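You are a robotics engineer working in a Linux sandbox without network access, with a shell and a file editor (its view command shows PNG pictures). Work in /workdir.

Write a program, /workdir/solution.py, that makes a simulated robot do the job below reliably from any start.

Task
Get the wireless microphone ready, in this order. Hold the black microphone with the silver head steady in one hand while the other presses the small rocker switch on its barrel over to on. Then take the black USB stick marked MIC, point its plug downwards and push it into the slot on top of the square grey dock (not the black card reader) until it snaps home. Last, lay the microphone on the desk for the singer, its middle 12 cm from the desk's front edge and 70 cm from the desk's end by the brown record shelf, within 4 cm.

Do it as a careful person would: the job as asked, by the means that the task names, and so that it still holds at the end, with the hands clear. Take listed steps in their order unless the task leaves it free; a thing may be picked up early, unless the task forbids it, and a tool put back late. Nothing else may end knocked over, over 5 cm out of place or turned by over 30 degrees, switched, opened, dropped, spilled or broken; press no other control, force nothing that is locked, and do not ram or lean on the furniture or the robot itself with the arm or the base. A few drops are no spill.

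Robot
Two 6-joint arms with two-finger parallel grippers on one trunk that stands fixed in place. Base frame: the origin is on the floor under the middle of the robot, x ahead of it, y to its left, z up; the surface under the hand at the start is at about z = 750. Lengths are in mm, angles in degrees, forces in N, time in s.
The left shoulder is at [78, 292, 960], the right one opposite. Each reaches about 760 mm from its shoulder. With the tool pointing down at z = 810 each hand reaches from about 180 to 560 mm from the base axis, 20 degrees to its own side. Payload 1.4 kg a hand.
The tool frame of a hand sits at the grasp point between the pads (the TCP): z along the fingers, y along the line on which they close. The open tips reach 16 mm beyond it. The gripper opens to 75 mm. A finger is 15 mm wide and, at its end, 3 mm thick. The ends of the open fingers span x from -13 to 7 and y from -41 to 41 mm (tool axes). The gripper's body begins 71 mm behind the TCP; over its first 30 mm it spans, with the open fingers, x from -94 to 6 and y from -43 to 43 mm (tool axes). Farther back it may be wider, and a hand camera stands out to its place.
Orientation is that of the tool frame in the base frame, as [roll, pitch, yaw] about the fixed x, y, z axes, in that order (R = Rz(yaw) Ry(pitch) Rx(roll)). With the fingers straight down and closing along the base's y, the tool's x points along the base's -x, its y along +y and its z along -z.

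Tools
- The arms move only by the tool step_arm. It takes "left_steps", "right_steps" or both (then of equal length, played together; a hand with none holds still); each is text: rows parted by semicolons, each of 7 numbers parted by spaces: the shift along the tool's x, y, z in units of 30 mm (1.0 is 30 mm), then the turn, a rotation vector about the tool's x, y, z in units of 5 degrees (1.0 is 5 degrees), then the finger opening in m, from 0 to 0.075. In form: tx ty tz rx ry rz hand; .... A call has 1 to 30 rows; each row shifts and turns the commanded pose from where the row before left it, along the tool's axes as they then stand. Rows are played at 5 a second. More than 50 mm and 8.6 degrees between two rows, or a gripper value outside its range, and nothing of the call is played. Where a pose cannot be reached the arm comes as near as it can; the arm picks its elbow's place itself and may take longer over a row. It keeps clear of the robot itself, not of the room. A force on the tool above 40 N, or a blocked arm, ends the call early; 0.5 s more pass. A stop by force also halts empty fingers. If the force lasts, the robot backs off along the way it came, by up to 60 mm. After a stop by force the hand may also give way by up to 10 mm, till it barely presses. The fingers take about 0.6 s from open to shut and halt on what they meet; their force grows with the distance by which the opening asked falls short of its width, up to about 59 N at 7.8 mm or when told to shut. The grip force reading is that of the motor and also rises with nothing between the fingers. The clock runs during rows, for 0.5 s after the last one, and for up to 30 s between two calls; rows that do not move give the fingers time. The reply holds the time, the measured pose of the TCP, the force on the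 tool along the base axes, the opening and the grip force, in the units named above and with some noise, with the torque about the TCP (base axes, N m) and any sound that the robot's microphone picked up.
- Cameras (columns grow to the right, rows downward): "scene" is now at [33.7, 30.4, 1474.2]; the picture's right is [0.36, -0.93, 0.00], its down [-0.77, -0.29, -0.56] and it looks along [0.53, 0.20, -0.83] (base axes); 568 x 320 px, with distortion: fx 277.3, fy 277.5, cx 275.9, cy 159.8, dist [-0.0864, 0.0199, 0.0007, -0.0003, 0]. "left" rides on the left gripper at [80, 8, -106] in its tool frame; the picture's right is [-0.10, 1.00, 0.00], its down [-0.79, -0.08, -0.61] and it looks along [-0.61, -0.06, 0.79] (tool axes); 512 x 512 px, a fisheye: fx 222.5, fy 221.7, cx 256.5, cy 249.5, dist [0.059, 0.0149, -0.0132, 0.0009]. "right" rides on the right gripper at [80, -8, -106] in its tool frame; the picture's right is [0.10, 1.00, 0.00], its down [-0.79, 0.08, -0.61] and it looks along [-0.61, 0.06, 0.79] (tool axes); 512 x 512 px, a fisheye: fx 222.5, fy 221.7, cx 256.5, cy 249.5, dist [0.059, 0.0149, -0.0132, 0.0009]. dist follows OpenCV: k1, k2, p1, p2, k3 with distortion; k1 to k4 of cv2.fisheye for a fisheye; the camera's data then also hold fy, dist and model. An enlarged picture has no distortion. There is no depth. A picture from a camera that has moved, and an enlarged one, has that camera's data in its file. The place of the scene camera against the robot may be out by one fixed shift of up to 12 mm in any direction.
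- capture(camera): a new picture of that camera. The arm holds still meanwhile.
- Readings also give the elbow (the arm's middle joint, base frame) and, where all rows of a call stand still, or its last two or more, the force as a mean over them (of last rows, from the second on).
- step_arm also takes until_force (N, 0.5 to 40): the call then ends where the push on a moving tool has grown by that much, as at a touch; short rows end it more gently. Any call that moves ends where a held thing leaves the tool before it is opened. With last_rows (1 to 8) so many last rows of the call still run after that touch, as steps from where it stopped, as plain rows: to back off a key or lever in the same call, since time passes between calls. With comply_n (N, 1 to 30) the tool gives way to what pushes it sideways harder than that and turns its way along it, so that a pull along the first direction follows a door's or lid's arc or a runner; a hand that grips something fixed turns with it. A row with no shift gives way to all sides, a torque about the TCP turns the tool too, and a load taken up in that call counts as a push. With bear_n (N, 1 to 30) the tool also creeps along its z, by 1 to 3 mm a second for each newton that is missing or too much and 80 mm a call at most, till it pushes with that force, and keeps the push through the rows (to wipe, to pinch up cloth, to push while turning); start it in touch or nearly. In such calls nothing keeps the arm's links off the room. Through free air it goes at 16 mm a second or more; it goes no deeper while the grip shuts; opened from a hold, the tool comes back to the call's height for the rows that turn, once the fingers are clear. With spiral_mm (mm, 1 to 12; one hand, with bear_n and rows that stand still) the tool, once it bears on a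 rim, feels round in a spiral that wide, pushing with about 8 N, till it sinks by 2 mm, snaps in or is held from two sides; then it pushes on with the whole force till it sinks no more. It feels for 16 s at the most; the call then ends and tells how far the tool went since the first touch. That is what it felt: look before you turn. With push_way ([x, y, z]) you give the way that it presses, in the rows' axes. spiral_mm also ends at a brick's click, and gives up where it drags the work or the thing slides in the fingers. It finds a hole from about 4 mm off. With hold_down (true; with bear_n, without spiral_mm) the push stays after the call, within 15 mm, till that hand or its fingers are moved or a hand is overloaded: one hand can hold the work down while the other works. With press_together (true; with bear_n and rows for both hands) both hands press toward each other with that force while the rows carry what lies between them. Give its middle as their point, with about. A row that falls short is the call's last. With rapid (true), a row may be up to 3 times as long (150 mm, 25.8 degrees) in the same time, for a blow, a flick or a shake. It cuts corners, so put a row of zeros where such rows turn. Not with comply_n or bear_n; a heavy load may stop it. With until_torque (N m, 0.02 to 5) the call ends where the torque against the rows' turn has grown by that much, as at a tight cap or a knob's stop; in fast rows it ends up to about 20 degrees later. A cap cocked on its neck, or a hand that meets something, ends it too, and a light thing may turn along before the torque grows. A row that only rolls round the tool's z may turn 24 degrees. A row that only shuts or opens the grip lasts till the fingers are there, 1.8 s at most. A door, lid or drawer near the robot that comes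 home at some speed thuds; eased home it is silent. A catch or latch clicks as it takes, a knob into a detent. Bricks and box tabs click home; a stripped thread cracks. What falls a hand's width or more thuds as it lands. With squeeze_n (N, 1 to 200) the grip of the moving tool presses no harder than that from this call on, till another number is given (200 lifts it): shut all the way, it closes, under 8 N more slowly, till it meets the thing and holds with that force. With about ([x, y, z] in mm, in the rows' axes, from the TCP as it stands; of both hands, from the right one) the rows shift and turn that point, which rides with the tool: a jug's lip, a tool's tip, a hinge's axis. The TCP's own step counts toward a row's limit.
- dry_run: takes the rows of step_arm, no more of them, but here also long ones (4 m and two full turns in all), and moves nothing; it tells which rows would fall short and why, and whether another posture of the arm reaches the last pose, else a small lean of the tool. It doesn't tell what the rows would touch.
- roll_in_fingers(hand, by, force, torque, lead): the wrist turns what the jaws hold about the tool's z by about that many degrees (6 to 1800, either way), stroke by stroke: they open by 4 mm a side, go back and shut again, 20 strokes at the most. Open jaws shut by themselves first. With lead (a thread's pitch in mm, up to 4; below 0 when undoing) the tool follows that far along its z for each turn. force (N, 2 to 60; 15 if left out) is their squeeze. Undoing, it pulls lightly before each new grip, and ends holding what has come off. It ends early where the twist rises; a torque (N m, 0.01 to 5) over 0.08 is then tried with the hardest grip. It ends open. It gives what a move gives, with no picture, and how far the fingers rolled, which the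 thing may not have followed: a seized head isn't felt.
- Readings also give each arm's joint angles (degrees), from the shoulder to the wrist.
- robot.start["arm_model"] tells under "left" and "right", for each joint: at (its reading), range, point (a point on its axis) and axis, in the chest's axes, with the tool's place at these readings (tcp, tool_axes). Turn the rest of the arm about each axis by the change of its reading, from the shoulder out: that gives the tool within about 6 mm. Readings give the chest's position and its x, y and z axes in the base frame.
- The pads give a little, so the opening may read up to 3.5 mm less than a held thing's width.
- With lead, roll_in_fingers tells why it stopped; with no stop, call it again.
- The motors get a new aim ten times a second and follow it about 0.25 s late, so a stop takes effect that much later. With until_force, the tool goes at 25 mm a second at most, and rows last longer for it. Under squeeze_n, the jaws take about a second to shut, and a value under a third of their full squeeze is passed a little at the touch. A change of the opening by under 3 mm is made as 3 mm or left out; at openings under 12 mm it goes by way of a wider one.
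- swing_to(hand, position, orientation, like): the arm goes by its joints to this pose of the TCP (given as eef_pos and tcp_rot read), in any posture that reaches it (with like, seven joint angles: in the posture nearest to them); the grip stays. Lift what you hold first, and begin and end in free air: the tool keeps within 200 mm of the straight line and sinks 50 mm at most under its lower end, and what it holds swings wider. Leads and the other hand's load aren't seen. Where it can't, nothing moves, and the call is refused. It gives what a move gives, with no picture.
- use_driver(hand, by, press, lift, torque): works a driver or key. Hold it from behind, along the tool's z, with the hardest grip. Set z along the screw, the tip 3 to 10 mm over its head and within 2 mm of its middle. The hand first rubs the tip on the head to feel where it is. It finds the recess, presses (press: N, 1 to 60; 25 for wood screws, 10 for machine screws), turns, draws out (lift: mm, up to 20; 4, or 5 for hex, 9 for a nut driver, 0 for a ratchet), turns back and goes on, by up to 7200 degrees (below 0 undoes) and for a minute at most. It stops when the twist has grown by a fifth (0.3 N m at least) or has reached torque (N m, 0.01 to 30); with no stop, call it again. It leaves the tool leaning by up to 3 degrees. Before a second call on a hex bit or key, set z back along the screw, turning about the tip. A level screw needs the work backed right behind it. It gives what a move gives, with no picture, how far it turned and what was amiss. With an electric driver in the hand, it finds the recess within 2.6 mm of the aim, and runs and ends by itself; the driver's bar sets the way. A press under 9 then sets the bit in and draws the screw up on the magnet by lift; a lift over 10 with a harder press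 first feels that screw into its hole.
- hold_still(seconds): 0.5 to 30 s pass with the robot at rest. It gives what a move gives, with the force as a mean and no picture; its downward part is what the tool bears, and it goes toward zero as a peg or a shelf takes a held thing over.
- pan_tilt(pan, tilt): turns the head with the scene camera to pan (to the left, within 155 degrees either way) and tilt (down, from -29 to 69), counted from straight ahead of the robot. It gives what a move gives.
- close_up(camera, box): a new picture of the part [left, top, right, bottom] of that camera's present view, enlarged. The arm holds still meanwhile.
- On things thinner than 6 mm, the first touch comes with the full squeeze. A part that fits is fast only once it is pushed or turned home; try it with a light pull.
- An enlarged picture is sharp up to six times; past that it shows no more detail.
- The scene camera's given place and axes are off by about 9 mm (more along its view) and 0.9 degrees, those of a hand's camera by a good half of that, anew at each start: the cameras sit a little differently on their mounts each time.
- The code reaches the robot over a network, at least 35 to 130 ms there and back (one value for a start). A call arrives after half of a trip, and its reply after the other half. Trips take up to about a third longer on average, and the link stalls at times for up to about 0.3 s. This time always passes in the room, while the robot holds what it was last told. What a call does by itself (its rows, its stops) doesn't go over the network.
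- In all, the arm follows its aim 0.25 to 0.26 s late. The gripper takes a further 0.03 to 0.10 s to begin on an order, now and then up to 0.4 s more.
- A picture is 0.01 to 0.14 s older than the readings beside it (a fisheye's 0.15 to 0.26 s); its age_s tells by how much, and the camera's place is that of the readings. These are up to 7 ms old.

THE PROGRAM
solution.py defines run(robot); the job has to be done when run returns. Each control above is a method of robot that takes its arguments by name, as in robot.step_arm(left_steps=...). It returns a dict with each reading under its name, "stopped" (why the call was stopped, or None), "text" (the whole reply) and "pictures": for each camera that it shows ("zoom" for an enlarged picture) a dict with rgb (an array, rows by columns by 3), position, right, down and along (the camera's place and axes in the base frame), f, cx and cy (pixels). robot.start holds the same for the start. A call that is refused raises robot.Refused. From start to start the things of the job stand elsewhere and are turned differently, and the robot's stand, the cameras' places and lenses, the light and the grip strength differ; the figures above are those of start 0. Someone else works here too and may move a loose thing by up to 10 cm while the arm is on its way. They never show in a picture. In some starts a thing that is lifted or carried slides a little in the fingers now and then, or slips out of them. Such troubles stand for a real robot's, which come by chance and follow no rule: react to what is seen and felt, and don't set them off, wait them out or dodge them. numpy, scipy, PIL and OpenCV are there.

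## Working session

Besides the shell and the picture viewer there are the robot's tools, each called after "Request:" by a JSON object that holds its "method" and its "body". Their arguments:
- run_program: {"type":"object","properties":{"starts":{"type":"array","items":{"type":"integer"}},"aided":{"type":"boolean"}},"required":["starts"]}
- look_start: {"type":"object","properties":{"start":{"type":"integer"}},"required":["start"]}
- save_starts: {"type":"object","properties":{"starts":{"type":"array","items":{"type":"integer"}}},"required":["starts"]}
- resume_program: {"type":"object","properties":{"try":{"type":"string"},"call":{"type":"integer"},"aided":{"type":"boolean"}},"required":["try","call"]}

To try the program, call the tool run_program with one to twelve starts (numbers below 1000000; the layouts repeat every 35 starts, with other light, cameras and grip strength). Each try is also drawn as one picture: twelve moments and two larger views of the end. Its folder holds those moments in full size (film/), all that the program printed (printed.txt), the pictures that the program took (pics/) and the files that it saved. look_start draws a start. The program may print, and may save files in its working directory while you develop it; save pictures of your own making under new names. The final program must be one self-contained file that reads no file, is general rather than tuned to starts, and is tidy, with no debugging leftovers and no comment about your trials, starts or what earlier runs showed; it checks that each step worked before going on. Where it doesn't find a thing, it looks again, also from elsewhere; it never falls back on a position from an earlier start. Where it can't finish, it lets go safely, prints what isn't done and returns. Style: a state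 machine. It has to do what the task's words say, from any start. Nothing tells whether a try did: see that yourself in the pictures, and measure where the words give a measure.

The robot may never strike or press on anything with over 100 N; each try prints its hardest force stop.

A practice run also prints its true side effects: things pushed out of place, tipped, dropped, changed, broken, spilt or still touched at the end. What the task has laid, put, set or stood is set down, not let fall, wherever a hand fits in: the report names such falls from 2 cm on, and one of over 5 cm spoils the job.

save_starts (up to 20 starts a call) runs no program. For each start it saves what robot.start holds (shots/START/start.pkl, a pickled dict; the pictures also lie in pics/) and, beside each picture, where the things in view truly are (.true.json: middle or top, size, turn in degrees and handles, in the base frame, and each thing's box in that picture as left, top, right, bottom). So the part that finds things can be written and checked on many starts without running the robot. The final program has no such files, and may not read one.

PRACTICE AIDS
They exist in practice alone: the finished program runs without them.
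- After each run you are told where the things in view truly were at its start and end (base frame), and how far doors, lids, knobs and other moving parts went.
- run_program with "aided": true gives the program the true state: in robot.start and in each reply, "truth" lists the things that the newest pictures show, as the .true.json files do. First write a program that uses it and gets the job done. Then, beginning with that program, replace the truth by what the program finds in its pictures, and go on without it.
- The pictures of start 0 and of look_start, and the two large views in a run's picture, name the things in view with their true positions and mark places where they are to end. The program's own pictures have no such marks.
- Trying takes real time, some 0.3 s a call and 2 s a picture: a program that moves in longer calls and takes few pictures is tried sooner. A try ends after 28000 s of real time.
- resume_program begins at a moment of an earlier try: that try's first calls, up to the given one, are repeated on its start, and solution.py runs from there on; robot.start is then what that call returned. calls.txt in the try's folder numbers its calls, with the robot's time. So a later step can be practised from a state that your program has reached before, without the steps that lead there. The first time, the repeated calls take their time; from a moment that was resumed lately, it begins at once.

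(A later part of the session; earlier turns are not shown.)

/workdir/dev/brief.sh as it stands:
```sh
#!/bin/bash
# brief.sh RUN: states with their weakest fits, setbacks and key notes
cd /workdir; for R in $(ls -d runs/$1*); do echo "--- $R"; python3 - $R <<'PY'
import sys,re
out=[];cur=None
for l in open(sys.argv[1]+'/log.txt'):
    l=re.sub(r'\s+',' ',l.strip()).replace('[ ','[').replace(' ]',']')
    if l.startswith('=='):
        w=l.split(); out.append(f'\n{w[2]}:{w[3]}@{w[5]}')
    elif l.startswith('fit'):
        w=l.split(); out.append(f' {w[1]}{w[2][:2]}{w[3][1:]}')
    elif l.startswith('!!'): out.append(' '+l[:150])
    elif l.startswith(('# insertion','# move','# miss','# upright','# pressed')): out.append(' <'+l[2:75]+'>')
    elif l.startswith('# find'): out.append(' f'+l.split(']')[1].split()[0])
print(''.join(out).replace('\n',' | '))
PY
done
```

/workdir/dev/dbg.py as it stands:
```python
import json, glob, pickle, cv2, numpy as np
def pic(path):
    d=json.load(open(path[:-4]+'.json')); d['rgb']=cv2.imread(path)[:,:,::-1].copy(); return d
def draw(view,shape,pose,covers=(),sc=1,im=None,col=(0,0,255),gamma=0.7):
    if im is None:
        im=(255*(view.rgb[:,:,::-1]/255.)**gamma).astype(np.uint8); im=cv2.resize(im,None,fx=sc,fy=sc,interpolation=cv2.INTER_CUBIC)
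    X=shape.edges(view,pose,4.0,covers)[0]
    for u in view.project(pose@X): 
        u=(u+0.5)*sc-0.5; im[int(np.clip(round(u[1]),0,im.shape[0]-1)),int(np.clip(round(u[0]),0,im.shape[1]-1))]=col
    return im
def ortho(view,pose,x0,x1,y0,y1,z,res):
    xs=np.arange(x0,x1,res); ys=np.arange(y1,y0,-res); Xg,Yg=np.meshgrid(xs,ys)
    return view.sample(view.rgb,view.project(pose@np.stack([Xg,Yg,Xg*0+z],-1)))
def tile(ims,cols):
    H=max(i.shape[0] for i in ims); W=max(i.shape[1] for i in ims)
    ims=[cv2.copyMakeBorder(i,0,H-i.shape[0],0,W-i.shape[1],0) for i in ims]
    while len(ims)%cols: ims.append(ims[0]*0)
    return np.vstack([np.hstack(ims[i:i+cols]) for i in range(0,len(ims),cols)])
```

```bash
cd /workdir && cp -r src src_ctx12a && dev/brief.sh 078_start122; dev/brief.sh 078_start129; cat dev/debug.py
```

```text
--- runs/078_start122
 | 0:clear_hands@0 | 1:survey@3 f0.92 f0.9 f0.91 | 2:gauge_cameras@9 0ot.98 1ot.00 | 3:take_mic@17 2mi.95 3mi.84 | 4:offer_mic@30 4mi.89 5mi.92 6of.86 7on.50 | 5:press_switch@38 8mi.87 9of.74 10on.50 11mi.84 12of.75 13on.35 14mi.90 15of.89 16on.45 | 6:press_switch@59 17mi.87 18of.93 19on.54 20mi.85 21of.82 22on.35 23mi.91 24of.91 25on.56 | 7:press_switch@79 26mi.85 27of.92 28on.52 29mi.84 30of.88 31on.37 32mi.89 33of.93 34on.51 | 8:press_switch@98 35mi.88 36of.92 37on.53 38mi.86 39of.87 40on.41 41mi.89 42of.57 43on.91 | 9:return_mic@115 | 10:survey@128 f0.89 f0.89 f0.9 | 11:take_stick@134 <insertion 11.825690967384745 90 55 room 6.189651801817557> <move stick 16.420271493728343 left (array([-31. , 16.2, 0.]), array([0. ,> 44st.92 45st.91 | 12:survey@158 f0.9 f0.87 f0.9 | 13:take_stick@164 <insertion 11.717513256879535 90 55 room 18.038158017996853> 46st.94 47st.97 | 14:hand_over@179 48st.97 49st.97 50st.96 51ot.99 52st.98 53ot.97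 54st.96 55ot.99 | 15:aim_stick@208 56st.00 57do.95 58do.89 59st.93 | 16:enter_slot@220 60st.96 61do.90 62do.90 63do.91 64do.90 65do.44 66do.91 67do.37 68do.91 69do.35 70do.91 71do.32 72do.89 73do.37 74do.83 | 17:straighten@249 75do.58 76do.64 <upright [-2.9 5.5 -0.3]> | 18:withdraw_plug@255 77do.66 | 19:enter_slot@258 78st.89 79do.55 80do.83 81do.85 82do.87 | 20:withdraw_plug@269 83do.86 | 21:aim_stick@273 84st.98 85do.80 86do.68 87st.98 | 22:enter_slot@284 88st.87 89do.49 90do.87 91do.48 92do.86 93do.84 | 23:withdraw_plug@296 94do.85 | 24:enter_slot@299 95st.94 96do.82 97do.55 98do.84 99do.64 100do.83 101do.83 102do.86 103do.78 104do.74 105do.52 106do.87 !! enter_slot: the right arm cannot reach that far | 25:recover@326 | 26:survey@328 f0.55 f0.98 | 27:aim_stick@333 107st.00 !! aim_stick: the right arm cannot reach that far | 28:recover@336 | 29:survey@346 f0.88 f0.98 f0.86 | 30:take_stick@352 <insertion -8.230838569295074 0 50 room -124.15218085319634> <move stick 16.343737646621594 right (array([-1.9, -5. , 0.]), array([0. ,> 108st.92 109st.58 110st.68 | 31:survey@372 f0.9 f0.97 f0.87 | 32:take_stick@378 <insertion -15.439666108372947 0 55 room 21.2842061018507> 111st.99 112st.88 | 33:hand_over@397 113st.64 114st.91 115st.96 116st.81 117ot.82 118st.73 119ot.00 120st.74 121ot.92 | 34:aim_stick@425 122st.96 123do.97 124do.86 125st.95 | 35:enter_slot@437 126st.93 127do.84 128do.81 129do.81 130do.80 | 36:straighten@451 131do.60 132do.60 <upright [-0.3 0.9 -9.6]> | 37:push_home@457 | 38:leave_stick@460 | 39:survey@464 f0.88 | 40:check_place@468 <miss [-165.3 -182.6 -0.]> | 41:take_mic@468 133mi.94 134mi.84 | 42:lay_mic@481 !! lay_mic: a move fell short: stopped in row 7 (left hand): the held thing left the tool; the commanded pose is now the measured one | 43:recover@482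 | 44:survey@485 f0.84 | 45:check_place@489 <miss [-84.9 -127.2 -0.]> | 46:take_mic@489 135mi.93 136mi.81 | 47:lay_mic@502 | 48:survey@511 f0.87 | 49:check_place@515 <miss [-6.6 -2.1 -0.]>
--- runs/078_start129
 | 0:clear_hands@0 | 1:survey@2 f0.85 f0.96 f0.9 | 2:gauge_cameras@8 0ot.00 1ot.00 | 3:take_mic@16 2mi.97 3mi.87 | 4:offer_mic@31 4mi.87 5mi.87 6of.93 7on.60 | 5:press_switch@39 8mi.89 9of.67 10on.45 11mi.86 12of.71 13on.39 14mi.81 15of.81 16on.50 | 6:press_switch@59 17mi.87 18of.82 19on.49 20mi.79 21of.74 22on.44 23mi.89 24of.91 25on.53 | 7:press_switch@80 26mi.86 27of.89 28on.56 29mi.84 30of.86 31on.42 32mi.88 33of.61 34on.91 | 8:return_mic@103 | 9:survey@116 f0.88 f0.96 f0.9 | 10:take_stick@122 <insertion 15.717943362465498 180 45 room 7.263999757847176> <move stick 17.08215939347655 right (array([-28.9, 18.5, 0.]), array([0. ,> 35st.86 36st.84 | 11:survey@143 f0.88 f0.94 f0.94 | 12:take_stick@149 <insertion 16.25 180 45 room 18.143075752984295> 37st.94 38st.94 | 13:hand_over@161 39st.96 40st.96 41st.94 42ot.87 43st.95 44ot.81 45st.97 46ot.87 | 14:aim_stick@189 47st.99 48do.86 49do.74 50st.97 | 15:enter_slot@201 51st.83 52do.70 53do.69 54do.68 | 16:straighten@212 55do.49 56do.50 <upright [-0.5 0.7 -7.6]> | 17:push_home@218 57do.48 58do.50 !! push_home: a move fell short: stopped in row 11 (right hand): the arm was blocked; the commanded pose is now the measured one | 18:recover@227 | 19:survey@234 f0.95 | 20:aim_stick@238 59st.97 60do.89 61do.75 62st.94 | 21:enter_slot@258 63st.82 64do.74 65do.70 66do.67 67do.66 68do.66 69do.66 70do.54 71do.67 72do.59 73do.66 74do.65 | 22:straighten@288 75do.60 76do.43 <upright [-1.4 -0.3 -1.2]> | 23:withdraw_plug@294 77do.61 78do.63 | 24:aim_stick@303 79st.98 80do.88 81do.69 82st.93 | 25:enter_slot@323 83st.93 84do.74 85do.74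 86do.72 87do.73 88do.73 89do.72 90do.74 91do.74 92do.74 | 26:withdraw_plug@353 93do.73 | 27:enter_slot@357 94st.94 95do.73 96do.74 97do.73 98do.72 99do.74 100do.73 101do.74 102do.74 | 28:straighten@384 103do.58 104do.59 <upright [2.1 3.5 -1.4]> | 29:withdraw_plug@390 105do.53 106do.56 | 30:aim_stick@399 107st.93 108do.89 109do.66 110st.94 | 31:enter_slot@419 111st.90 112do.73 113do.69 114do.71 115do.71 116do.73 117do.73 118do.72 119do.74 120do.72 | 32:straighten@449 121do.48 122do.47 <upright [-0.6 0. -9.9]> | 33:push_home@455 | 34:leave_stick@458 !! leave_stick: a move fell short: out of reach | 35:recover@465 | 36:survey@466 f0.87 | 37:check_place@470 <miss [-166.8 -193.7 -0.]> | 38:take_mic@470 123mi.96 124mi.87 | 39:lay_mic@488 | 40:survey@499 f0.95 | 41:check_place@503 <miss [1.6 8.1 -0.]>


# ================================================================ debug hooks (dev only)
import pickle, time
np.set_printoptions(precision=1, suppress=True, linewidth=200)
FITS, SHEET = [], []
def _name(shape): return {id(S.solids[0]):n for S,n in ((MIC,'mic'),(STICK,'stick'),(STICK_CLOSE,'stick'),(DOCK,'dock'),(SWITCH_OFF,'off'),(SWITCH_ON,'on'))}.get(id(shape.solids[0]),'other')
def _pic(v): return dict(rgb=v.rgb,position=v.eye,right=v.axes[0],down=v.axes[1],along=v.axes[2],f=v.focal[0],cx=v.centre[0],cy=v.centre[1])
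def note(view,shape,pose,score,guess=None,covers=(),spread=None,radius=None):
    im=(255*(view.rgb[:,:,::-1]/255.)**0.7).astype(np.uint8)
    for u in view.project(pose@shape.edges(view,pose,4.0,covers)[0]):
        if view.shows(u): im[int(round(u[1])),int(round(u[0]))]=(0,0,255)
    cv2.putText(im,f'{len(FITS)} {_name(shape)} {score:.2f} t{LINK[0].readings["t"]:.0f}',(4,20),0,0.7,(255,255,0),2)
    cv2.imwrite(f'fit{len(FITS):02d}.png',im)
    g=guess or pose
    FITS.append(dict(name=_name(shape),pic=_pic(view),pose=(pose.p,pose.R),guess=(g.p,g.R),covers=list(covers),spread=spread,radius=radius,score=score,t=LINK[0].readings['t'],readings={k:v for k,v in LINK[0].readings.items() if k not in('pictures','truth','arm_model')}))
    if guess is not None: LOG.write(f'   fit {len(FITS)-1} {_name(shape)} {score:.2f} {guess.way_to(pose)[0]} {guess.way_to(pose)[1]}\n')
LOG=open('log.txt','w',buffering=1); LINK=[None]
_locate,_find_switch=locate,find_switch
def locate(view,shape,guess,spread,radius,covers=(),**k):
    pose,score=_locate(view,shape,guess,spread,radius,covers,**k)
    if view.rgb.shape[0]==512: note(view,shape,pose,score,guess,covers,spread,radius)
    return pose,score
def find_switch(view,mic,state,covers,span):
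    r=_find_switch(view,mic,state,covers,span); note(view,state,*r,mic); return r
_call=Link.call
def _logged(self,control,**a):
    LINK[0]=self; r=_call(self,control,**a); self.count=getattr(self,'count',0)+1
    if 'truth' in r: self.truth={**getattr(self,'truth',{}),**{t['name']:t for t in r['truth']}}
    seen=self.__dict__.setdefault('seen',{})
    for t in r.get('truth',()):
        if t['name'] in('wireless microphone','microphone receiver','usb dock') and np.linalg.norm(np.array(t['centre'])-seen.get(t['name'],0))>(4 if t['name']=='usb dock' else 8):
            seen[t['name']]=np.array(t['centre']); LOG.write(f"   T {t['name'].split()[-1]} {[int(x) for x in t['centre']]} yaw {t['yaw']} tilt {t.get('tilt')}\n")
    if 'left_eef_pos' in r and control!='hold_still':
        std=('eef_pos','tcp_rot','ft_force','moment','_opening','finger_force','joint angles','elbow','chest','head pan','joints allow','mean force')
        extra=[l for l in r['text'].split('\n') if not any(k in l[:30] for k in std) and not l.startswith('t:')]
        h='left' if 'left_steps' in a else 'right'; o={k:v for k,v in a.items() if 'steps' not in k}
        LOG.write(f"{self.count} {r['t']:.1f} {h[0]} n{a.get(h+'_steps','').count(';')+1} {o or ''} {r[h+'_eef_pos']} {r[h+'_tcp_rot']} F{r[h+'_ft_force']} o{r[h+'_opening']}/{r[h+'_finger_force']} {extra or ''}\n")
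    return r
Link.call=_logged
def tr(job,tag,cam='left'):
    link=job.link
    if 'truth' not in link.robot.start: return
    link.call('capture',camera=cam); t=link.truth; m,s=t['wireless microphone'],t.get('microphone switch'); a=s['axis']; p=job.mic.pose
    say(tag,'true',m['centre'],'tilt',m['tilt'],'roll',round(np.degrees(np.arcsin(a[2]/np.linalg.norm(a)))),'yaw',round(bearing(a))-90,'sw',s['centre'],s['now'],'| believed',p.p,'pitch',round(np.degrees(np.arcsin(p.R[2,0]))),'roll',round(roll_of(p)),'yaw',round(bearing(p.R[:,0])),'sw',p@SWITCH)
peek=note
def say(*a): LOG.write('# '+' '.join(str(x) for x in a)+'\n')
_G=globals(); SNAPS=[0]
class _P(pickle.Pickler):
    def persistent_id(self,o):
        if o is self.robot: return 'robot'
        if isinstance(o,(type,Shape,Balls)):
            for k,v in _G.items():
                if v is o and k[0]!='_' and k not in('Rotation',): return k
class _U(pickle.Unpickler):
    def persistent_load(self,k): return self.robot if k=='robot' else _G[k]
def _wrap(name):
    f=getattr(Job,name)
    def g(self):
        if not (RESUME and SNAPS[0]==0):
            with open(f'snap{SNAPS[0]}.pkl','wb') as fh: p=_P(fh); p.robot=self.link.robot; p.dump((self,name))
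        LOG.write(f'== snap {SNAPS[0]} {name} call {getattr(self.link,"count",0)} t {self.link.readings["t"]}\n'); SNAPS[0]+=1
        try: return f(self)
        except Setback as e: LOG.write(f'!! {name}: {e}\n'); raise
    g.__name__=name; setattr(Job,name,g)
RESUME=globals().get('RESUME')
if 'Job' in _G:
    _names=[n for n in Job.__dict__ if n[0]!='_']
    for _n in _names[_names.index('clear_hands'):]:
        if hasattr(Job.__dict__[_n],'__code__') and Job.__dict__[_n].__code__.co_argcount==1: _wrap(_n)
    if RESUME:
        def _init(self,robot):
            with open(RESUME,'rb') as fh: u=_U(fh); u.robot=robot; job,name=u.load()
            self.__dict__.update(job.__dict__); self.link.readings=robot.start if 'left_eef_pos' in robot.start else self.link.readings; LINK[0]=self.link
            self.clear_hands=lambda: (self.__dict__.pop('clear_hands'),getattr(self,globals().get('GOTO') or name))[1]
        Job.__init__=_init
_run=run
def run(robot):
    try: _run(robot)
    finally: pickle.dump(FITS,open('fits.pkl','wb'))
```

View /workdir/runs/078_start122/film.png

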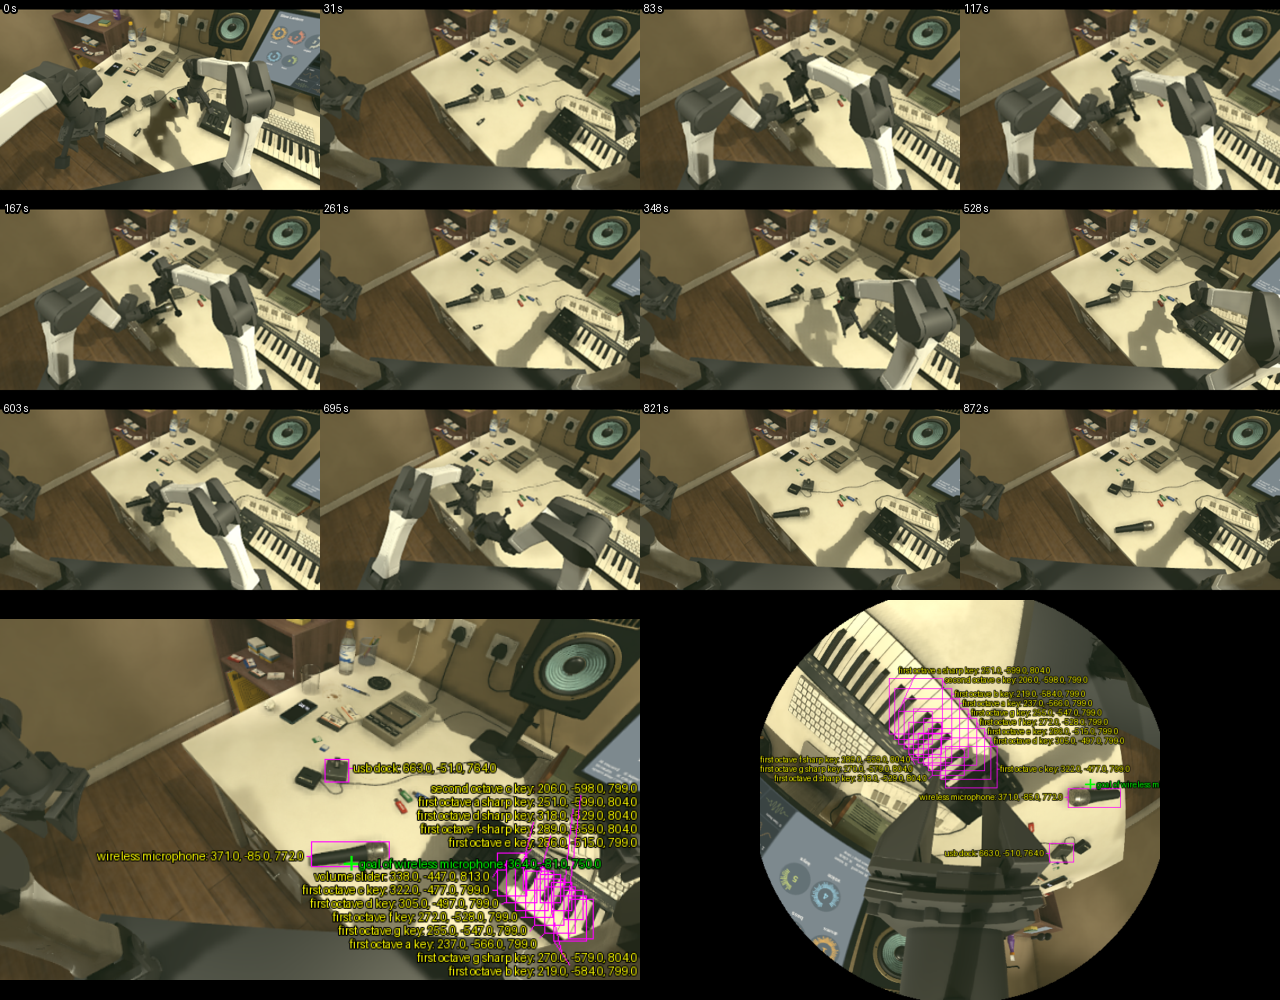

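```bash
cd /workdir && awk '/== snap 15 /,/== snap 26 /' runs/078_start122/log.txt | sed 's/  */ /g' | cut -c1-170 | grep -v travel
```

```text
== snap 15 aim_stick call 208 t 341.7
209 348.1 r n26 [342.5, -219.0, 829.1] [177.9, -1.4, -167.0] F[-3.4, -0.1, -0.3] o8.0/53.6 
 fit 56 stick 1.00 [-0.4 0.2 -1.1] [-0.7 3.2 -0.2]
212 355.1 r n24 [609.9, -102.5, 872.0] [174.4, 52.3, -169.8] F[-4.5, -1.6, 1.5] o8.2/53.0 
 fit 57 dock 0.95 [-10.5 -13.5 1. ] [-0.6 -1.1 3.5]
215 359.9 r n6 [596.0, -113.1, 844.0] [176.2, 53.5, -164.7] F[4.4, 2.4, -1.8] o8.2/53.1 
216 361.1 r n3 [596.3, -111.9, 847.7] [176.0, 53.9, -164.7] F[4.2, 1.3, -0.8] o8.2/53.3 
 fit 58 dock 0.89 [ 0.1 -1.3 0.3] [ 0.3 -0.7 0. ]
 fit 59 stick 0.93 [ 0.7 0.3 -1.8] [ 0.5 -1.6 0. ]
== snap 16 enter_slot call 220 t 364.4
# corners [1. 1. 0.] [ 1. -1. 0.]
221 366.6 r n6 [599.2, -104.9, 833.6] [-166.0, 38.5, -150.1] F[-4.6, -2.7, 0.1] o8.2/53.1 
 fit 60 stick 0.96 [ 0.3 -0.3 0.2] [0. 0.2 0.1]
 fit 61 dock 0.90 [-1. 0.7 -1.3] [ 0.3 0.2 -0.4]
# seen [-2.8 -5.4 9.6]
226 371.7 r n4 [600.2, -103.5, 834.2] [-166.1, 38.7, -150.8] F[-1.3, -1.3, 1.7] o8.2/53.4 
 fit 62 dock 0.90 [-0.1 0. -0.1] [ 0. 0. -0.]
# seen [-1.6 -4.4 10.2]
229 375.5 r n6 [598.4, -103.8, 826.6] [-165.9, 38.8, -150.9] F[-0.4, -1.4, 2.2] o8.2/52.6 
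# plug [-2.7 -4.4 2.6] [-13.9 13.6 -0.3] [9.8 9.4 3.9]
 fit 63 dock 0.91 [ 0. -0.2 -1. ] [-0.3 -0.2 0. ]
# seen [-2.7 -4.3 3.6]
232 379.2 r n5 [600.4, -103.1, 826.4] [-165.5, 38.7, -150.4] F[-5.7, -2.3, 1.4] o8.2/52.9 
# plug [-0.6 -4.5 3.7] [-13.9 13.7 -0.1] [10. 9.3 5. ]
 fit 64 dock 0.90 [ 0.9 -0.1 0.4] [-0.4 0.4 0.4]
# seen [-1.5 -4. 3.2]
235 382.9 r n5 [605.2, -97.5, 826.3] [-165.1, 37.9, -150.2] F[-3.3, -2.4, 3.0] o8.2/53.3 
# plug [ 4.2 -0.6 3.5] [-14. 14. -0.6] [8.8 9. 4.6]
 fit 65 dock 0.44 [1.9 2.3 0.1] [ 0.1 -0. 0.1]
 fit 66 dock 0.91 [ 4.6 3.7 -0.3] [-0.3 0. 6.3]
# seen [-1.7 -2.6 3.2]
238 387.4 r n5 [609.3, -91.2, 825.9] [-164.2, 37.8, -143.4] F[-6.5, -1.9, 2.5] o8.2/52.9 
# plug [5.2 1.4 3.5] [-14.4 14. -0.7] [5. 5.3 4.9]
 fit 67 dock 0.37 [3.2 3.2 2.6] [ 0.2 -0.2 0. ]
 fit 68 dock 0.91 [5.6 4.7 0. ] [ 0.8 -0.4 9.5]
# seen [-1.7 -1.2 3. ]
241 392.2 r n6 [614.5, -85.2, 825.9] [-164.6, 38.6, -134.4] F[-6.7, -3.5, 3.7] o8.2/52.7 
# plug [7.3 3. 3.4] [-14.3 14.1 -0.9] [1.4 1.5 4.8]
 fit 69 dock 0.35 [5. 5. 2.7] [ 0.1 -0.1 -0.2]
 fit 70 dock 0.91 [7.4 6.6 0.1] [ 0. -0.2 8.7]
# seen [-1.8 -0.8 2.9]
244 396.9 r n6 [621.7, -76.9, 826.2] [-164.4, 39.1, -125.6] F[-5.6, -3.3, 2.9] o8.2/52.8 
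# plug [9.4 4.7 3.7] [-14.1 14. -0.9] [-4.3 -4.8 4.7]
 fit 71 dock 0.32 [4.7 5.4 4.8] [-0.3 -0.1 0.6]
 fit 72 dock 0.89 [9.7 8. 0.3] [ 0.6 -0.5 9.8]
# seen [-2.1 0.3 2.8]
247 401.7 r n6 [627.6, -69.8, 825.1] [-164.3, 39.7, -115.3] F[-7.0, -2.1, 2.2] o8.2/52.8 
# plug [8. 5.1 2.2] [-14.2 14.2 -0.4] [-11.7 -11.9 4.3]
 fit 73 dock 0.37 [4.9 5.9 1.6] [-0.3 0.1 0.3]
 fit 74 dock 0.83 [5.9 7.8 0.5] [-0.3 -1.5 8.9]
# seen [-0. -0.6 1.3]
== snap 17 straighten call 249 t 402.8
250 406.5 r n6 [627.3, -74.5, 826.9] [-166.7, 46.5, -108.2] F[5.0, 1.0, 0.6] o8.2/53.2 
# plug [ 4.9 -2.6 2.9] [-10. 9.3 -0.4] [-14.8 -20. 3.9]
251 408.1 r n5 [625.1, -80.2, 827.6] [-172.2, 51.8, -112.3] F[7.4, 2.5, -0.5] o8.2/53.2 
# plug [ 5. -3.7 3.5] [-5.7 4.5 -0.2] [-14.8 -20. 3.9]
252 409.8 r n5 [621.5, -86.7, 827.1] [-179.7, 56.8, -118.6] F[6.9, 2.0, 0.1] o8.2/53.3 
# plug [ 3.6 -5.1 3.4] [-1.1 -0.3 -0.4] [-14.8 -20. 3.9]
253 411.2 r n4 [621.5, -88.6, 825.7] [177.9, 56.1, -120.2] F[-5.0, -0.4, 4.2] o8.2/53.2 
# plug [ 2.6 -5.8 1.9] [0.3 0.4 0. ] [-14.8 -20. 3.9]
 fit 75 dock 0.58 [ 9.1 -8.8 1.6] [-0.5 -0.5 3.8]
 fit 76 dock 0.64 [13.8 -8.8 -0.3] [ 1.7 -1.1 7.1]
# upright [-2.9 5.5 -0.3]
== snap 18 withdraw_plug call 255 t 412.4
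256 416.3 r n7 [622.7, -90.2, 834.9] [177.5, 56.0, -120.4] F[1.3, 0.6, -3.1] o8.2/52.7 
 fit 77 dock 0.66 [6.6 0. 0.2] [ 2.1 -1. 3. ]
== snap 19 enter_slot call 258 t 417.4
# corners [1. 1. 0.]
259 420.3 r n6 [636.4, -87.6, 833.7] [-162.9, 43.4, -98.3] F[-7.5, -1.6, 0.2] o8.2/53.1 
 fit 78 stick 0.89 [ 0.3 -0.3 -0.1] [ 0.1 -0.2 0.1]
 fit 79 dock 0.55 [-0.8 12.7 -0.8] [0.6 0.1 0.5]
 fit 80 dock 0.83 [ 4.4 14.4 -1.2] [ 1. -0.4 0.6]
# seen [-12.6 -16.9 9.5]
264 427.1 r n8 [642.4, -74.0, 832.1] [-163.4, 43.7, -98.4] F[-3.6, -1.5, 1.2] o8.2/53.2 
 fit 81 dock 0.85 [-8. 9.6 1.3] [-0. -0.1 -0.1]
# seen [ 2.3 -17.2 7.4]
267 431.0 r n6 [634.8, -64.2, 827.3] [-162.8, 43.9, -97.9] F[0.0, -0.2, 2.7] o8.2/53.2 
# plug [-1.3 -6. 2.2] [-14.4 13.7 -0.2] [-25.1 -30.7 2.6]
 fit 82 dock 0.87 [-9.4 -2. -0.3] [-0.1 0.1 0.6]
# seen [ 8.1 -7.1 3.3]
== snap 20 withdraw_plug call 269 t 432.1
270 434.7 r n5 [637.4, -63.2, 832.9] [-163.1, 43.9, -98.3] F[-5.7, -1.3, -0.4] o8.2/52.8 
 fit 83 dock 0.86 [-0.3 2.3 0.9] [-0. 0.2 0.2]
273 438.5 r n5 [638.1, -63.7, 859.4] [-163.2, 43.9, -98.4] F[2.6, 1.0, -1.9] o8.0/53.0 
== snap 21 aim_stick call 273 t 438.5
274 444.7 r n25 [353.6, -191.5, 833.3] [178.6, 6.1, -112.0] F[3.0, 0.1, -0.6] o8.0/53.2 
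 fit 84 stick 0.98 [-1.3 0. -3.4] [ 0.4 -1.5 -0.1]
277 451.8 r n24 [620.3, -75.0, 880.4] [176.3, 56.4, -113.8] F[-6.8, 0.2, -0.1] o8.0/53.1 
 fit 85 dock 0.80 [ -2. -20.9 -0.7] [-0.2 0.2 -0.8]
280 456.6 r n7 [617.8, -95.4, 851.3] [176.4, 56.2, -114.1] F[5.2, 0.6, -0.5] o8.0/52.9 
 fit 86 dock 0.68 [16.2 -9.9 0.2] [-0. -0.3 0.6]
 fit 87 stick 0.98 [ 0.7 0.1 -0.2] [ 0. -0. -0.1]
== snap 22 enter_slot call 284 t 459.8
# corners [1. 1. 0.]
285 462.3 r n7 [636.6, -94.6, 835.8] [-163.8, 41.5, -98.0] F[-1.9, -0.3, 0.1] o8.0/52.9 
286 463.6 r n3 [636.3, -93.0, 835.8] [-163.8, 41.8, -98.0] F[6.2, 1.4, -1.3] o8.0/52.8 
 fit 88 stick 0.87 [ 0.1 -0.1 0.1] [-0.1 0.3 -0.1]
 fit 89 dock 0.49 [ 2.1 11.4 8.5] [0. 1. 0.1]
 fit 90 dock 0.87 [ 8.9 18.6 -0.7] [ 0.5 -0.2 0.3]
# seen [-18.1 -18.7 7. ]
291 470.5 r n9 [644.4, -76.0, 832.4] [-164.1, 42.4, -97.8] F[-8.1, -2.9, 0.1] o8.0/53.3 
 fit 91 dock 0.48 [-11.6 12.5 -3.4] [-0.5 -0.5 -0.6]
 fit 92 dock 0.86 [-10.7 13.2 0.8] [-0.1 -0. -0.1]
# seen [ 1.9 -20.6 4.1]
294 475.3 r n6 [635.9, -62.8, 829.5] [-163.2, 42.5, -97.4] F[-0.4, -1.3, 3.7] o8.0/52.9 
# plug [-1.8 -6.1 0.7] [-14.3 13.9 -0.3] [-27.9 -32. 2.7]
 fit 93 dock 0.84 [-12.8 -0.9 -0.3] [0. 0.2 0.8]
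# seen [10.5 -9.2 2. ]
== snap 23 withdraw_plug call 296 t 476.4
297 479.2 r n6 [638.9, -61.3, 835.7] [-163.7, 42.4, -97.8] F[-7.3, -1.3, 0.2] o8.0/52.8 
 fit 94 dock 0.85 [-0.4 2.3 1. ] [-0.1 0.2 0.1]
== snap 24 enter_slot call 299 t 480.3
# corners [1. 1. 0.]
300 483.2 r n6 [620.5, -61.2, 834.1] [-164.2, 41.9, -97.0] F[8.5, 1.7, -1.0] o8.0/53.2 
301 484.4 r n3 [620.4, -61.1, 834.4] [-164.2, 41.9, -97.1] F[-0.2, 0.0, -2.2] o8.0/52.9 
 fit 95 stick 0.94 [-0.2 0. 0. ] [-0. -0.2 -0.1]
 fit 96 dock 0.82 [ -6.7 -13.7 -0.2] [-0.1 -0.3 -0. ]
# seen [6. 6.4 6.1]
306 490.0 r n7 [613.8, -73.2, 835.1] [-163.8, 41.9, -96.8] F[6.4, 1.8, -1.7] o8.0/53.0 
 fit 97 dock 0.55 [ 1.4 -14.7 -0.7] [ 0. -0.5 -0.3]
 fit 98 dock 0.84 [ 5.7 -13.4 -1. ] [ 0.1 -0.2 -0.3]
# seen [-5.8 11.2 6.5]
309 494.8 r n6 [618.9, -86.5, 829.7] [-163.4, 42.4, -96.6] F[-1.4, 0.3, 3.1] o8.0/52.5 
# plug [-4.1 -3.3 1.5] [-14.1 14. -0. ] [-13.5 -6.5 3.4]
 fit 99 dock 0.64 [ 7.2 -1.7 -1.7] [-0.4 -0. -0.3]
 fit 100 dock 0.83 [12.5 -0.3 -2. ] [-0. 0.4 0. ]
# seen [-15.9 0.9 2.5]
312 499.2 r n5 [623.4, -83.7, 830.0] [-164.5, 42.0, -97.4] F[-6.9, -2.8, 2.7] o8.0/53.1 
# plug [-11.5 2.8 2.9] [-13.4 14.1 -0.1] [-26.4 -6.2 5.3]
 fit 101 dock 0.83 [2.1 4.9 0. ] [ 0.1 -0.1 0.8]
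# seen [-14.9 -1.1 2.8]
315 502.8 r n5 [631.1, -78.8, 829.9] [-163.9, 42.3, -96.5] F[-7.0, -3.6, 2.0] o8.0/52.9 
# plug [-5.8 1. 3.3] [-13.8 13.9 -0.4] [-28.4 -10.8 5.3]
 fit 102 dock 0.86 [5.1 6.8 0.4] [-0. -0.4 2.4]
# seen [-12.7 -3.4 2.6]
318 506.4 r n5 [639.7, -70.5, 830.0] [-163.1, 42.2, -93.6] F[-8.4, -2.8, 2.8] o8.0/53.0 
# plug [-1.6 1.5 3.5] [-13.9 14.3 -0.4] [-32.9 -17.1 5. ]
 fit 103 dock 0.78 [4.6 8.5 0.8] [-1.1 -0.9 2.4]
# seen [-8.6 -4.9 2.3]
321 510.1 r n5 [648.4, -58.2, 829.6] [-160.9, 42.2, -90.0] F[-7.7, -4.0, 1.3] o8.0/52.3 
# plug [4.1 3. 2.9] [-13.9 14.4 -0.5] [-36.5 -26.2 4.4]
 fit 104 dock 0.74 [ 1.8 12. 1.4] [-1.5 -0.5 2.6]
# seen [-1.5 -7.9 1. ]
324 513.8 r n5 [654.6, -44.8, 829.3] [-158.1, 41.6, -86.0] F[-7.4, -3.4, 3.2] o8.0/52.9 
# plug [8.9 1.3 1.6] [-14.1 14.5 -0.8] [-37.7 -39.6 3.1]
 fit 105 dock 0.52 [ 2.2 10.4 0.9] [-0.9 0.2 1.2]
 fit 106 dock 0.87 [ 3.5 10.9 -0.5] [4.4 1.9 7.4]
# seen [ 1.2 -8. 2.5]
!! enter_slot: the right arm cannot reach that far
== snap 25 recover call 326 t 515.0
327 518.4 r n5 [654.7, -45.8, 856.9] [-158.4, 41.5, -86.3] F[-4.5, -2.9, 0.2] o8.0/53.0 
328 525.6 r n30 [354.6, -297.8, 839.9] [176.2, 19.9, -122.0] F[3.1, -0.4, -0.4] o8.0/52.6 
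== snap 26 survey call 328 t 525.6
```

```bash
cd /workdir && cat dev/sheet.py && python3 dev/sheet.py 078_start122 4 0.62 61 62 63 64 66 68 70 72 74 75 76 77
```

```text
import sys,glob,cv2,numpy as np
from dbg import tile
run=sorted(glob.glob(f'/workdir/runs/{sys.argv[1]}*'))[0]; cols=int(sys.argv[2]); sc=float(sys.argv[3])
fs=[f'{run}/fit{int(k):02d}.png' for k in sys.argv[4:]] or sorted(glob.glob(run+'/fit*.png'))
cv2.imwrite('/workdir/dev/v.png',tile([cv2.resize(cv2.imread(f),None,fx=sc,fy=sc,interpolation=cv2.INTER_AREA) for f in fs],cols))
```

View /workdir/dev/v.png

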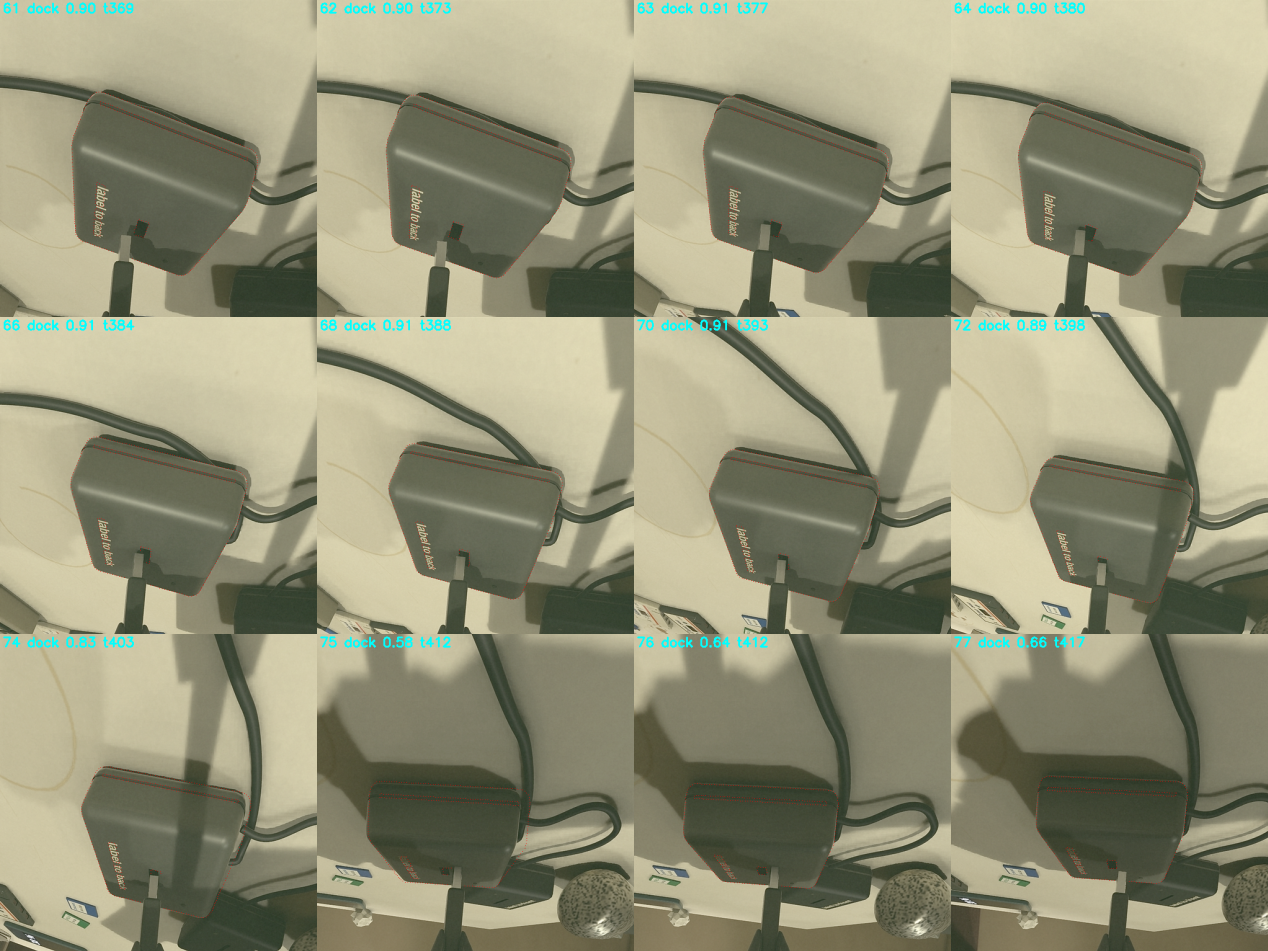

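```bash
cd /workdir && awk '/== snap 15 /,/== snap 36 /' runs/078_start129/log.txt | sed 's/  */ /g' | cut -c1-150 | grep -E '^(==|# (seen|upright|corners|plug)|!!)|heard|block' | sed 's/\] \[[^]]*\] \[/] sh[/' | awk '{printf "%s | ", $0} /==/ {print ""}' | sed 's/# //g' | cut -c1-1300; cat dev/entries.py
```

```text
== snap 15 enter_slot call 201 t 331.4 | 
corners [1. 1. 0.] [-1. 1. 0.] | seen [-3.2 -3. 8.3] | plug [-3. -2.5 1.5] sh[0.5 2.3 3.8] | seen [-2.3 -2.3 1.7] | plug [-0.4 0.1 -0.6] sh[0.7 2.2 4.1] | seen [-0.7 -0.4 -0.6] | == snap 16 straighten call 212 t 343.5 | 
plug [-0.1 1.4 -2.6] sh[-0. 2.3 4.1] | plug [ 0. 0.7 -5.7] sh[-0. 2.3 4.1] | plug [ 0.5 0.5 -9.3] sh[-0. 2.3 4.1] | plug [ 2. -1.5 -9.9] sh[-0. 2.3 4.1] | upright [-0.5 0.7 -7.6] | == snap 17 push_home call 218 t 351.7 | 
plug [-0.6 1.7 -7.1] sh[1.9 7.2 7.1] | plug [-0.7 1.7 -7. ] sh[1.9 7.2 7.1] | seen [-0.2 1.9 -8.1] | plug [ 0.2 1. -7.4] sh[3.3 7.7 6.5] | plug [-0.6 1.5 -7.3] sh[3.3 7.7 6.5] | plug [-0.5 0.3 -7.5] sh[3.3 7.7 6.5] | plug [-0.2 -0.5 -7.6] sh[3.3 7.7 6.5] | !! push_home: a move fell short: stopped in row 11 (right hand): the arm was blocked; the commanded pose is now the measured one | == snap 18 recover call 227 t 378.3 | 
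== snap 19 survey call 234 t 393.4 | 
== snap 20 aim_stick call 238 t 395.7 | 
== snap 21 enter_slot call 258 t 429.0 | 
corners [1. 1. 0.] [-1. 1. 0.] | seen [-5.1 -9.7 3.2] | seen [-4.9 -9.6 5.6] | plug [-5.5 -4.8 2. ] sh[ 1.1 -0.7 5. ] | seen [-5.1 -6.6 2.4] | plug [-3. -2.8 2.4] sh[-0.7 -1.6 5.4] | seen [-5.1 -6.2 2.4] | plug [-2.5 -1.5 2.4] sh[-4.8 -2.4 5.4] | seen [-4.5 -5.7 2.4] | plug [-2.6 -1.7 2.5] sh[-9.5 -4. 5.5] | seen [-3.8 -5.5 2.7] | plug [0.4 1.9 2.7] sh[-13.3 -5.8 5.7] | seen [-4.5 -4.1 1. ] | plug [-0.1 2.1 1.4] sh[-21.5 -7.3 3.9] | seen [-3. -1.3 -0.3] | plug [-1.7 0.3 -0.4] sh[-26.4 -8.9 1.9] | seen [-2.2 -0.8 -0.4] | == snap 22 straighten call 288 t 466.4 | 
plug [-3.8 -0.4 -0.6] sh[-27.7 -10. 1.7] | plug [-3.5 -0.8 -1.7] sh[-27.7 -10. 1.7] | plug [-2.7 -1.3 -2.3] sh[-27.7 -10. 1.7] | plug [-2.7 -1.6 -2.8] sh[-27.7 -10. 1.7] | upright [-1.4 -0.3 -1.2] | == snap 23 withdraw_plug call 294 t 474.5 | 
== snap 24 aim_stick call 303 t 491.2 | 
== snap 25 enter_slot call 323 t 522.0 | 
corners [1. 1. 0.] [-1. 1. 0.] | seen [ -0. -10.4 3.4] | seen [-1.5 -7.9 4. ] | plug [ 1.8 -4. 1.6] sh[-28.1 -6.5 3.8] | seen [ 0.6 -6.8 2.6] | plug [-1.9 -3.1 2.6] sh[-31.1 -7.5 4.8] | seen [ 0.8 -6.4 2.7] | plug [ 0.3 -2.8 3. ] sh[-31.7 -11.6 5.1] | seen [ 0.4 -5.7 2.4] | plug [ 0.4 -0.4 2.3] sh[-33.7 -13.7 4.5] | seen [ 0.4 -4.7 2.4] | plug [-0.3 2.5 2.5] sh[-36.9 -16.7 4.7] | seen [-0. -2.6 2.1] | plug [-1.1 2.8 1.7] sh[-40.4 -20.5 4.4] | seen [-0.5 -2.2 1.6] | plug [-0.6 2.5 1.7] sh[-43.7 -24.4 4.4] | seen [-0.3 -1.5 1.8] | == snap 26 withdraw_plug call 353 t 556.5 | 
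== snap 27 enter_slot call 357 t 561.8 | 
corners [-1. 1. 0.] | seen [-2.1 -6. 2.6] | seen [ 1.2 -8.7 3.1] | plug [ 4. -3.6 1. ] sh[-47. -22.1 3.5] | seen [ 4. -6.5 2.3] | plug [ 1.5 -3.8 2.2] sh[-49.3 -23.8 4.6] | seen [ 4.2 -6.2 2. ] | plug [ 3.5 -2. 2.4] sh[-49.7 -27.4 4.4] | seen [ 3.6 -5.1 2.5] | plug [3.8 0.3 2.3] sh[-52. -29.6 4.5] | seen [ 3.7 -3.9 2.1] | plug [2.3 1.7 1.7] sh[-55.2 -32.6 4.3] | seen [ 2.6 -1.1 1.4] | plug [ 1.6 1.5 -0.3] sh[-57.1 -34.8 4. ] | seen [ 1.9 0.1 -0.3] | == snap 28 straighten call 384 t 592.8 | 
plug [5.4 1.6 0.1] sh[-58. -36.1 4. ] | plug [ 6.4 2.2 -0.2] sh[-58. -36.1 4. ] | plug [ 7.1 2.2 -0.3] sh[-58. -36.1 4. ] | plug [ 7.1 0.6 -1.7] sh[-58. -36.1 4. ] | upright [ 2.1 3.5 -1.4] | == snap 29 withdraw_plug call 390 t 600.9 | 
== snap 30 aim_stick call 399 t 617.2 | 
== snap 31 enter_slot call 419 t 648.3 | 
corners [-1. 1. 0.] | seen [ 0.9 -13.3 4.1] | seen [ 1.8 -7.6 5.9] | plug [ 3.7 -4.2 1.5] sh[-55.8 -28.3 3.5] | seen [ 2.4 -6.6 2.7] | plug [ 1.3 -6.1 2.9] sh[-58.6 -29. 4.6] | seen [ 2.7 -6.7 2.7] | plug [ 1.4 -1.2 3. ] sh[-58.3 -30.6 4.5] | seen [ 2.6 -6.2 2.8] | plug [2. 1.3 2.9] sh[-61. -34.7 4.4] | seen [ 2.5 -4.9 1.9] | plug [1.2 2.7 1.9] sh[-65.6 -39.7 3.5] | seen [ 1.5 -3.4 2.3] | plug [0.3 4.1 2.1] sh[-69.8 -44.2 4. ] | seen [ 0.9 -1.1 1.8] | plug [-1.2 3.6 -1.8] sh[-73.4 -48.3 3.9] | seen [ 0.5 -1.2 -2.4] | == snap 32 straighten call 449 t 683.0 | 
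plug [ 2.9 1.5 -3.8] sh[-76.1 -53.3 3.4] | plug [ 2.1 -0.1 -8.9] sh[-76.1 -53.3 3.4] | plug [ 2.4 -0.9 -10.4] sh[-76.1 -53.3 3.4] | plug [ 2. -2.6 -11.4] sh[-76.1 -53.3 3.4] | upright [-0.6 0. -9.9] | == snap 33 push_home call 455 t 691.2 | 
plug [-1.9 -0.5 -9.3] sh[-75.3 -49.7 5. ] | 457 698.5 r n11 [627.8, -59.2, 805.7] [-178.2, 52.6, -131.3] F[-7.9, -2.5, 4.7] o17.8/57.4 ['heard: snap', 'stops so far: 1'] | plug [ -0.4 -1.1 -11.6] sh[-75.3 -49.7 5. ] | plug [ -0.2 -0.5 -10.8] sh[-75.3 -49.7 5. ] | == snap 34 leave_stick call 458 t 699.7 | 
!! leave_stick: a move fell short: out of reach | == snap 35 recover call 465 t 715.1 | 
== snap 36 survey call 466 t 717.1 | 
import sys,glob,re,numpy as np
np.set_printoptions(precision=1,suppress=True,linewidth=250)
num=lambda s:np.array([float(x) for x in re.findall(r'-?\d+\.?\d*',s)])
for R in sorted(sum((glob.glob(f'/workdir/runs/{a}*') for a in sys.argv[1:]),[])):
    cur=None;n=0;down=False
    for l in open(R+'/log.txt'):
        if l.startswith('# corners'):
            cs=[num(c) for c in re.findall(r'\[.*?\]',l)]; c=cs[n//2%len(cs)]; n+=1; way=np.sign(c); way[2]=1; down=False
            print(f'\n{R[-11:].lstrip("/s")} {c[:2]}',end='')
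        elif l.startswith('# plug'): down=True
        elif l.startswith('# seen') and n: print(' '+('' if down else '^')+','.join(f'{x:.1f}' for x in num(l)*way),end='')
        elif l.startswith('# upright'): print('  => '+('IN' if num(l)[2]<-6 else 'no '+str(num(l)*way)),end='')
        elif 'heard: snap' in l: print(' SNAP',end='')
print()
```

```bash
cd /workdir && python3 dev/sheet.py 078_start129 4 0.62 51 52 53 54 56 58 66 69 74 76 92 122; awk '/== snap 16 /,/== snap 19 /' runs/078_start129/log.txt | sed 's/  */ /g' | cut -c1-190
```

```text
== snap 16 straighten call 212 t 343.5
213 346.0 r n5 [583.4, -90.7, 816.8] [167.2, 40.3, -143.6] F[7.9, 2.1, 0.9] o17.8/57.0 
# plug [-0.1 1.4 -2.6] [-9.5 9.9 0.1] [-0. 2.3 4.1]
214 347.6 r n5 [577.9, -91.1, 813.3] [172.9, 45.5, -139.7] F[3.9, 0.8, -0.3] o17.8/57.0 
# plug [ 0. 0.7 -5.7] [-4.8 5.1 0.2] [-0. 2.3 4.1]
215 349.2 r n5 [572.6, -91.3, 808.6] [-179.6, 50.6, -134.4] F[5.1, 1.0, -0.2] o17.8/57.1 
# plug [ 0.5 0.5 -9.3] [ 0.1 -0.1 -0.1] [-0. 2.3 4.1]
216 350.6 r n4 [572.5, -93.6, 808.2] [-179.8, 50.1, -134.6] F[-0.7, -0.1, 2.0] o17.8/57.2 
# plug [ 2. -1.5 -9.9] [-0.4 0. -0.2] [-0. 2.3 4.1]
 fit 55 dock 0.49 [-0.2 -3.7 -2.2] [ 1.6 -2.8 1.2]
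 fit 56 dock 0.50 [-0. -3.4 -2.4] [ 1.7 -3. 1.3]
# upright [-0.5 0.7 -7.6]
== snap 17 push_home call 218 t 351.7
219 356.4 r n11 [571.1, -94.8, 807.8] [-179.1, 53.7, -132.9] F[-1.5, -0.5, 2.5] o17.8/56.9 
# plug [-0.6 1.7 -7.1] [-0. 0.4 -0.1] [1.9 7.2 7.1]
220 359.2 r n11 [570.7, -94.4, 807.9] [-178.0, 53.8, -132.1] F[2.7, 1.2, 0.7] o17.8/56.9 
# plug [-0.7 1.7 -7. ] [ 0.1 -0.2 -0.2] [1.9 7.2 7.1]
 fit 57 dock 0.48 [-0.6 0.1 1. ] [ 1. -1.4 0.3]
 fit 58 dock 0.50 [-0.6 0.4 0.9] [ 1.5 -1.4 1. ]
# seen [-0.2 1.9 -8.1]
223 364.7 r n11 [569.6, -96.3, 808.2] [-178.3, 55.4, -132.2] F[1.9, 0.3, 1.5] o17.8/56.7 
# plug [ 0.2 1. -7.4] [-0. 0.2 -0.3] [3.3 7.7 6.5]
224 367.9 r n13 [569.2, -95.1, 808.2] [-177.5, 55.4, -131.4] F[0.2, 1.5, 0.9] o17.8/56.8 
# plug [-0.6 1.5 -7.3] [-0. -0.2 -0.1] [3.3 7.7 6.5]
225 371.7 r n16 [568.5, -96.0, 808.1] [-177.6, 55.2, -131.4] F[-0.5, 0.8, -0.1] o17.8/57.4 
# plug [-0.5 0.3 -7.5] [-0.2 -0.2 -0. ] [3.3 7.7 6.5]
226 375.7 r n17 [568.3, -97.0, 808.0] [-178.2, 55.3, -132.0] F[0.9, 0.8, 0.2] o17.8/57.4 
# plug [-0.2 -0.5 -7.6] [-0.1 0.2 -0.2] [3.3 7.7 6.5]
227 378.3 r n17 [571.3, -93.9, 809.0] [-175.5, 56.1, -129.8] F[-6.7, -2.6, 5.2] o17.8/57.2 ['stops so far: 1', 'stopped in row 11 (right hand): the arm was blocked; the commanded pose is now
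!! push_home: a move fell short: stopped in row 11 (right hand): the arm was blocked; the commanded pose is now the measured one
== snap 18 recover call 227 t 378.3
228 379.9 r n5 [560.1, -98.0, 817.4] [-179.8, 51.0, -133.6] F[-1.0, -0.1, -2.8] o17.8/57.0 ['stops so far: 1']
229 381.3 r n4 [564.2, -97.5, 828.7] [-179.1, 52.2, -133.2] F[4.0, 1.1, -2.0] o17.8/56.9 ['stops so far: 1']
# travel right 0 3 [9, 36]
230 388.0 r n28 [287.5, -352.8, 848.6] [178.1, 13.3, 172.1] F[2.3, -0.5, -1.1] o17.8/57.3 ['stops so far: 1']
231 389.4 r n4 [286.0, -353.1, 845.9] [178.2, 12.5, 172.4] F[-0.5, 1.1, 2.4] o17.8/57.1 ['stops so far: 1']
232 390.9 r n4 [285.1, -349.4, 842.5] [177.0, 12.7, 172.7] F[0.0, 0.3, 2.0] o17.8/57.0 ['stops so far: 1']
233 392.2 r n4 [288.8, -348.1, 841.6] [176.3, 13.5, 173.2] F[-1.1, 1.0, 1.4] o17.8/56.7 ['stops so far: 1']
234 393.4 r n3 [288.7, -348.1, 841.5] [176.3, 13.5, 173.2] F[-0.1, 0.9, 3.1] o17.8/57.2 ['stops so far: 1']
== snap 19 survey call 234 t 393.4
```

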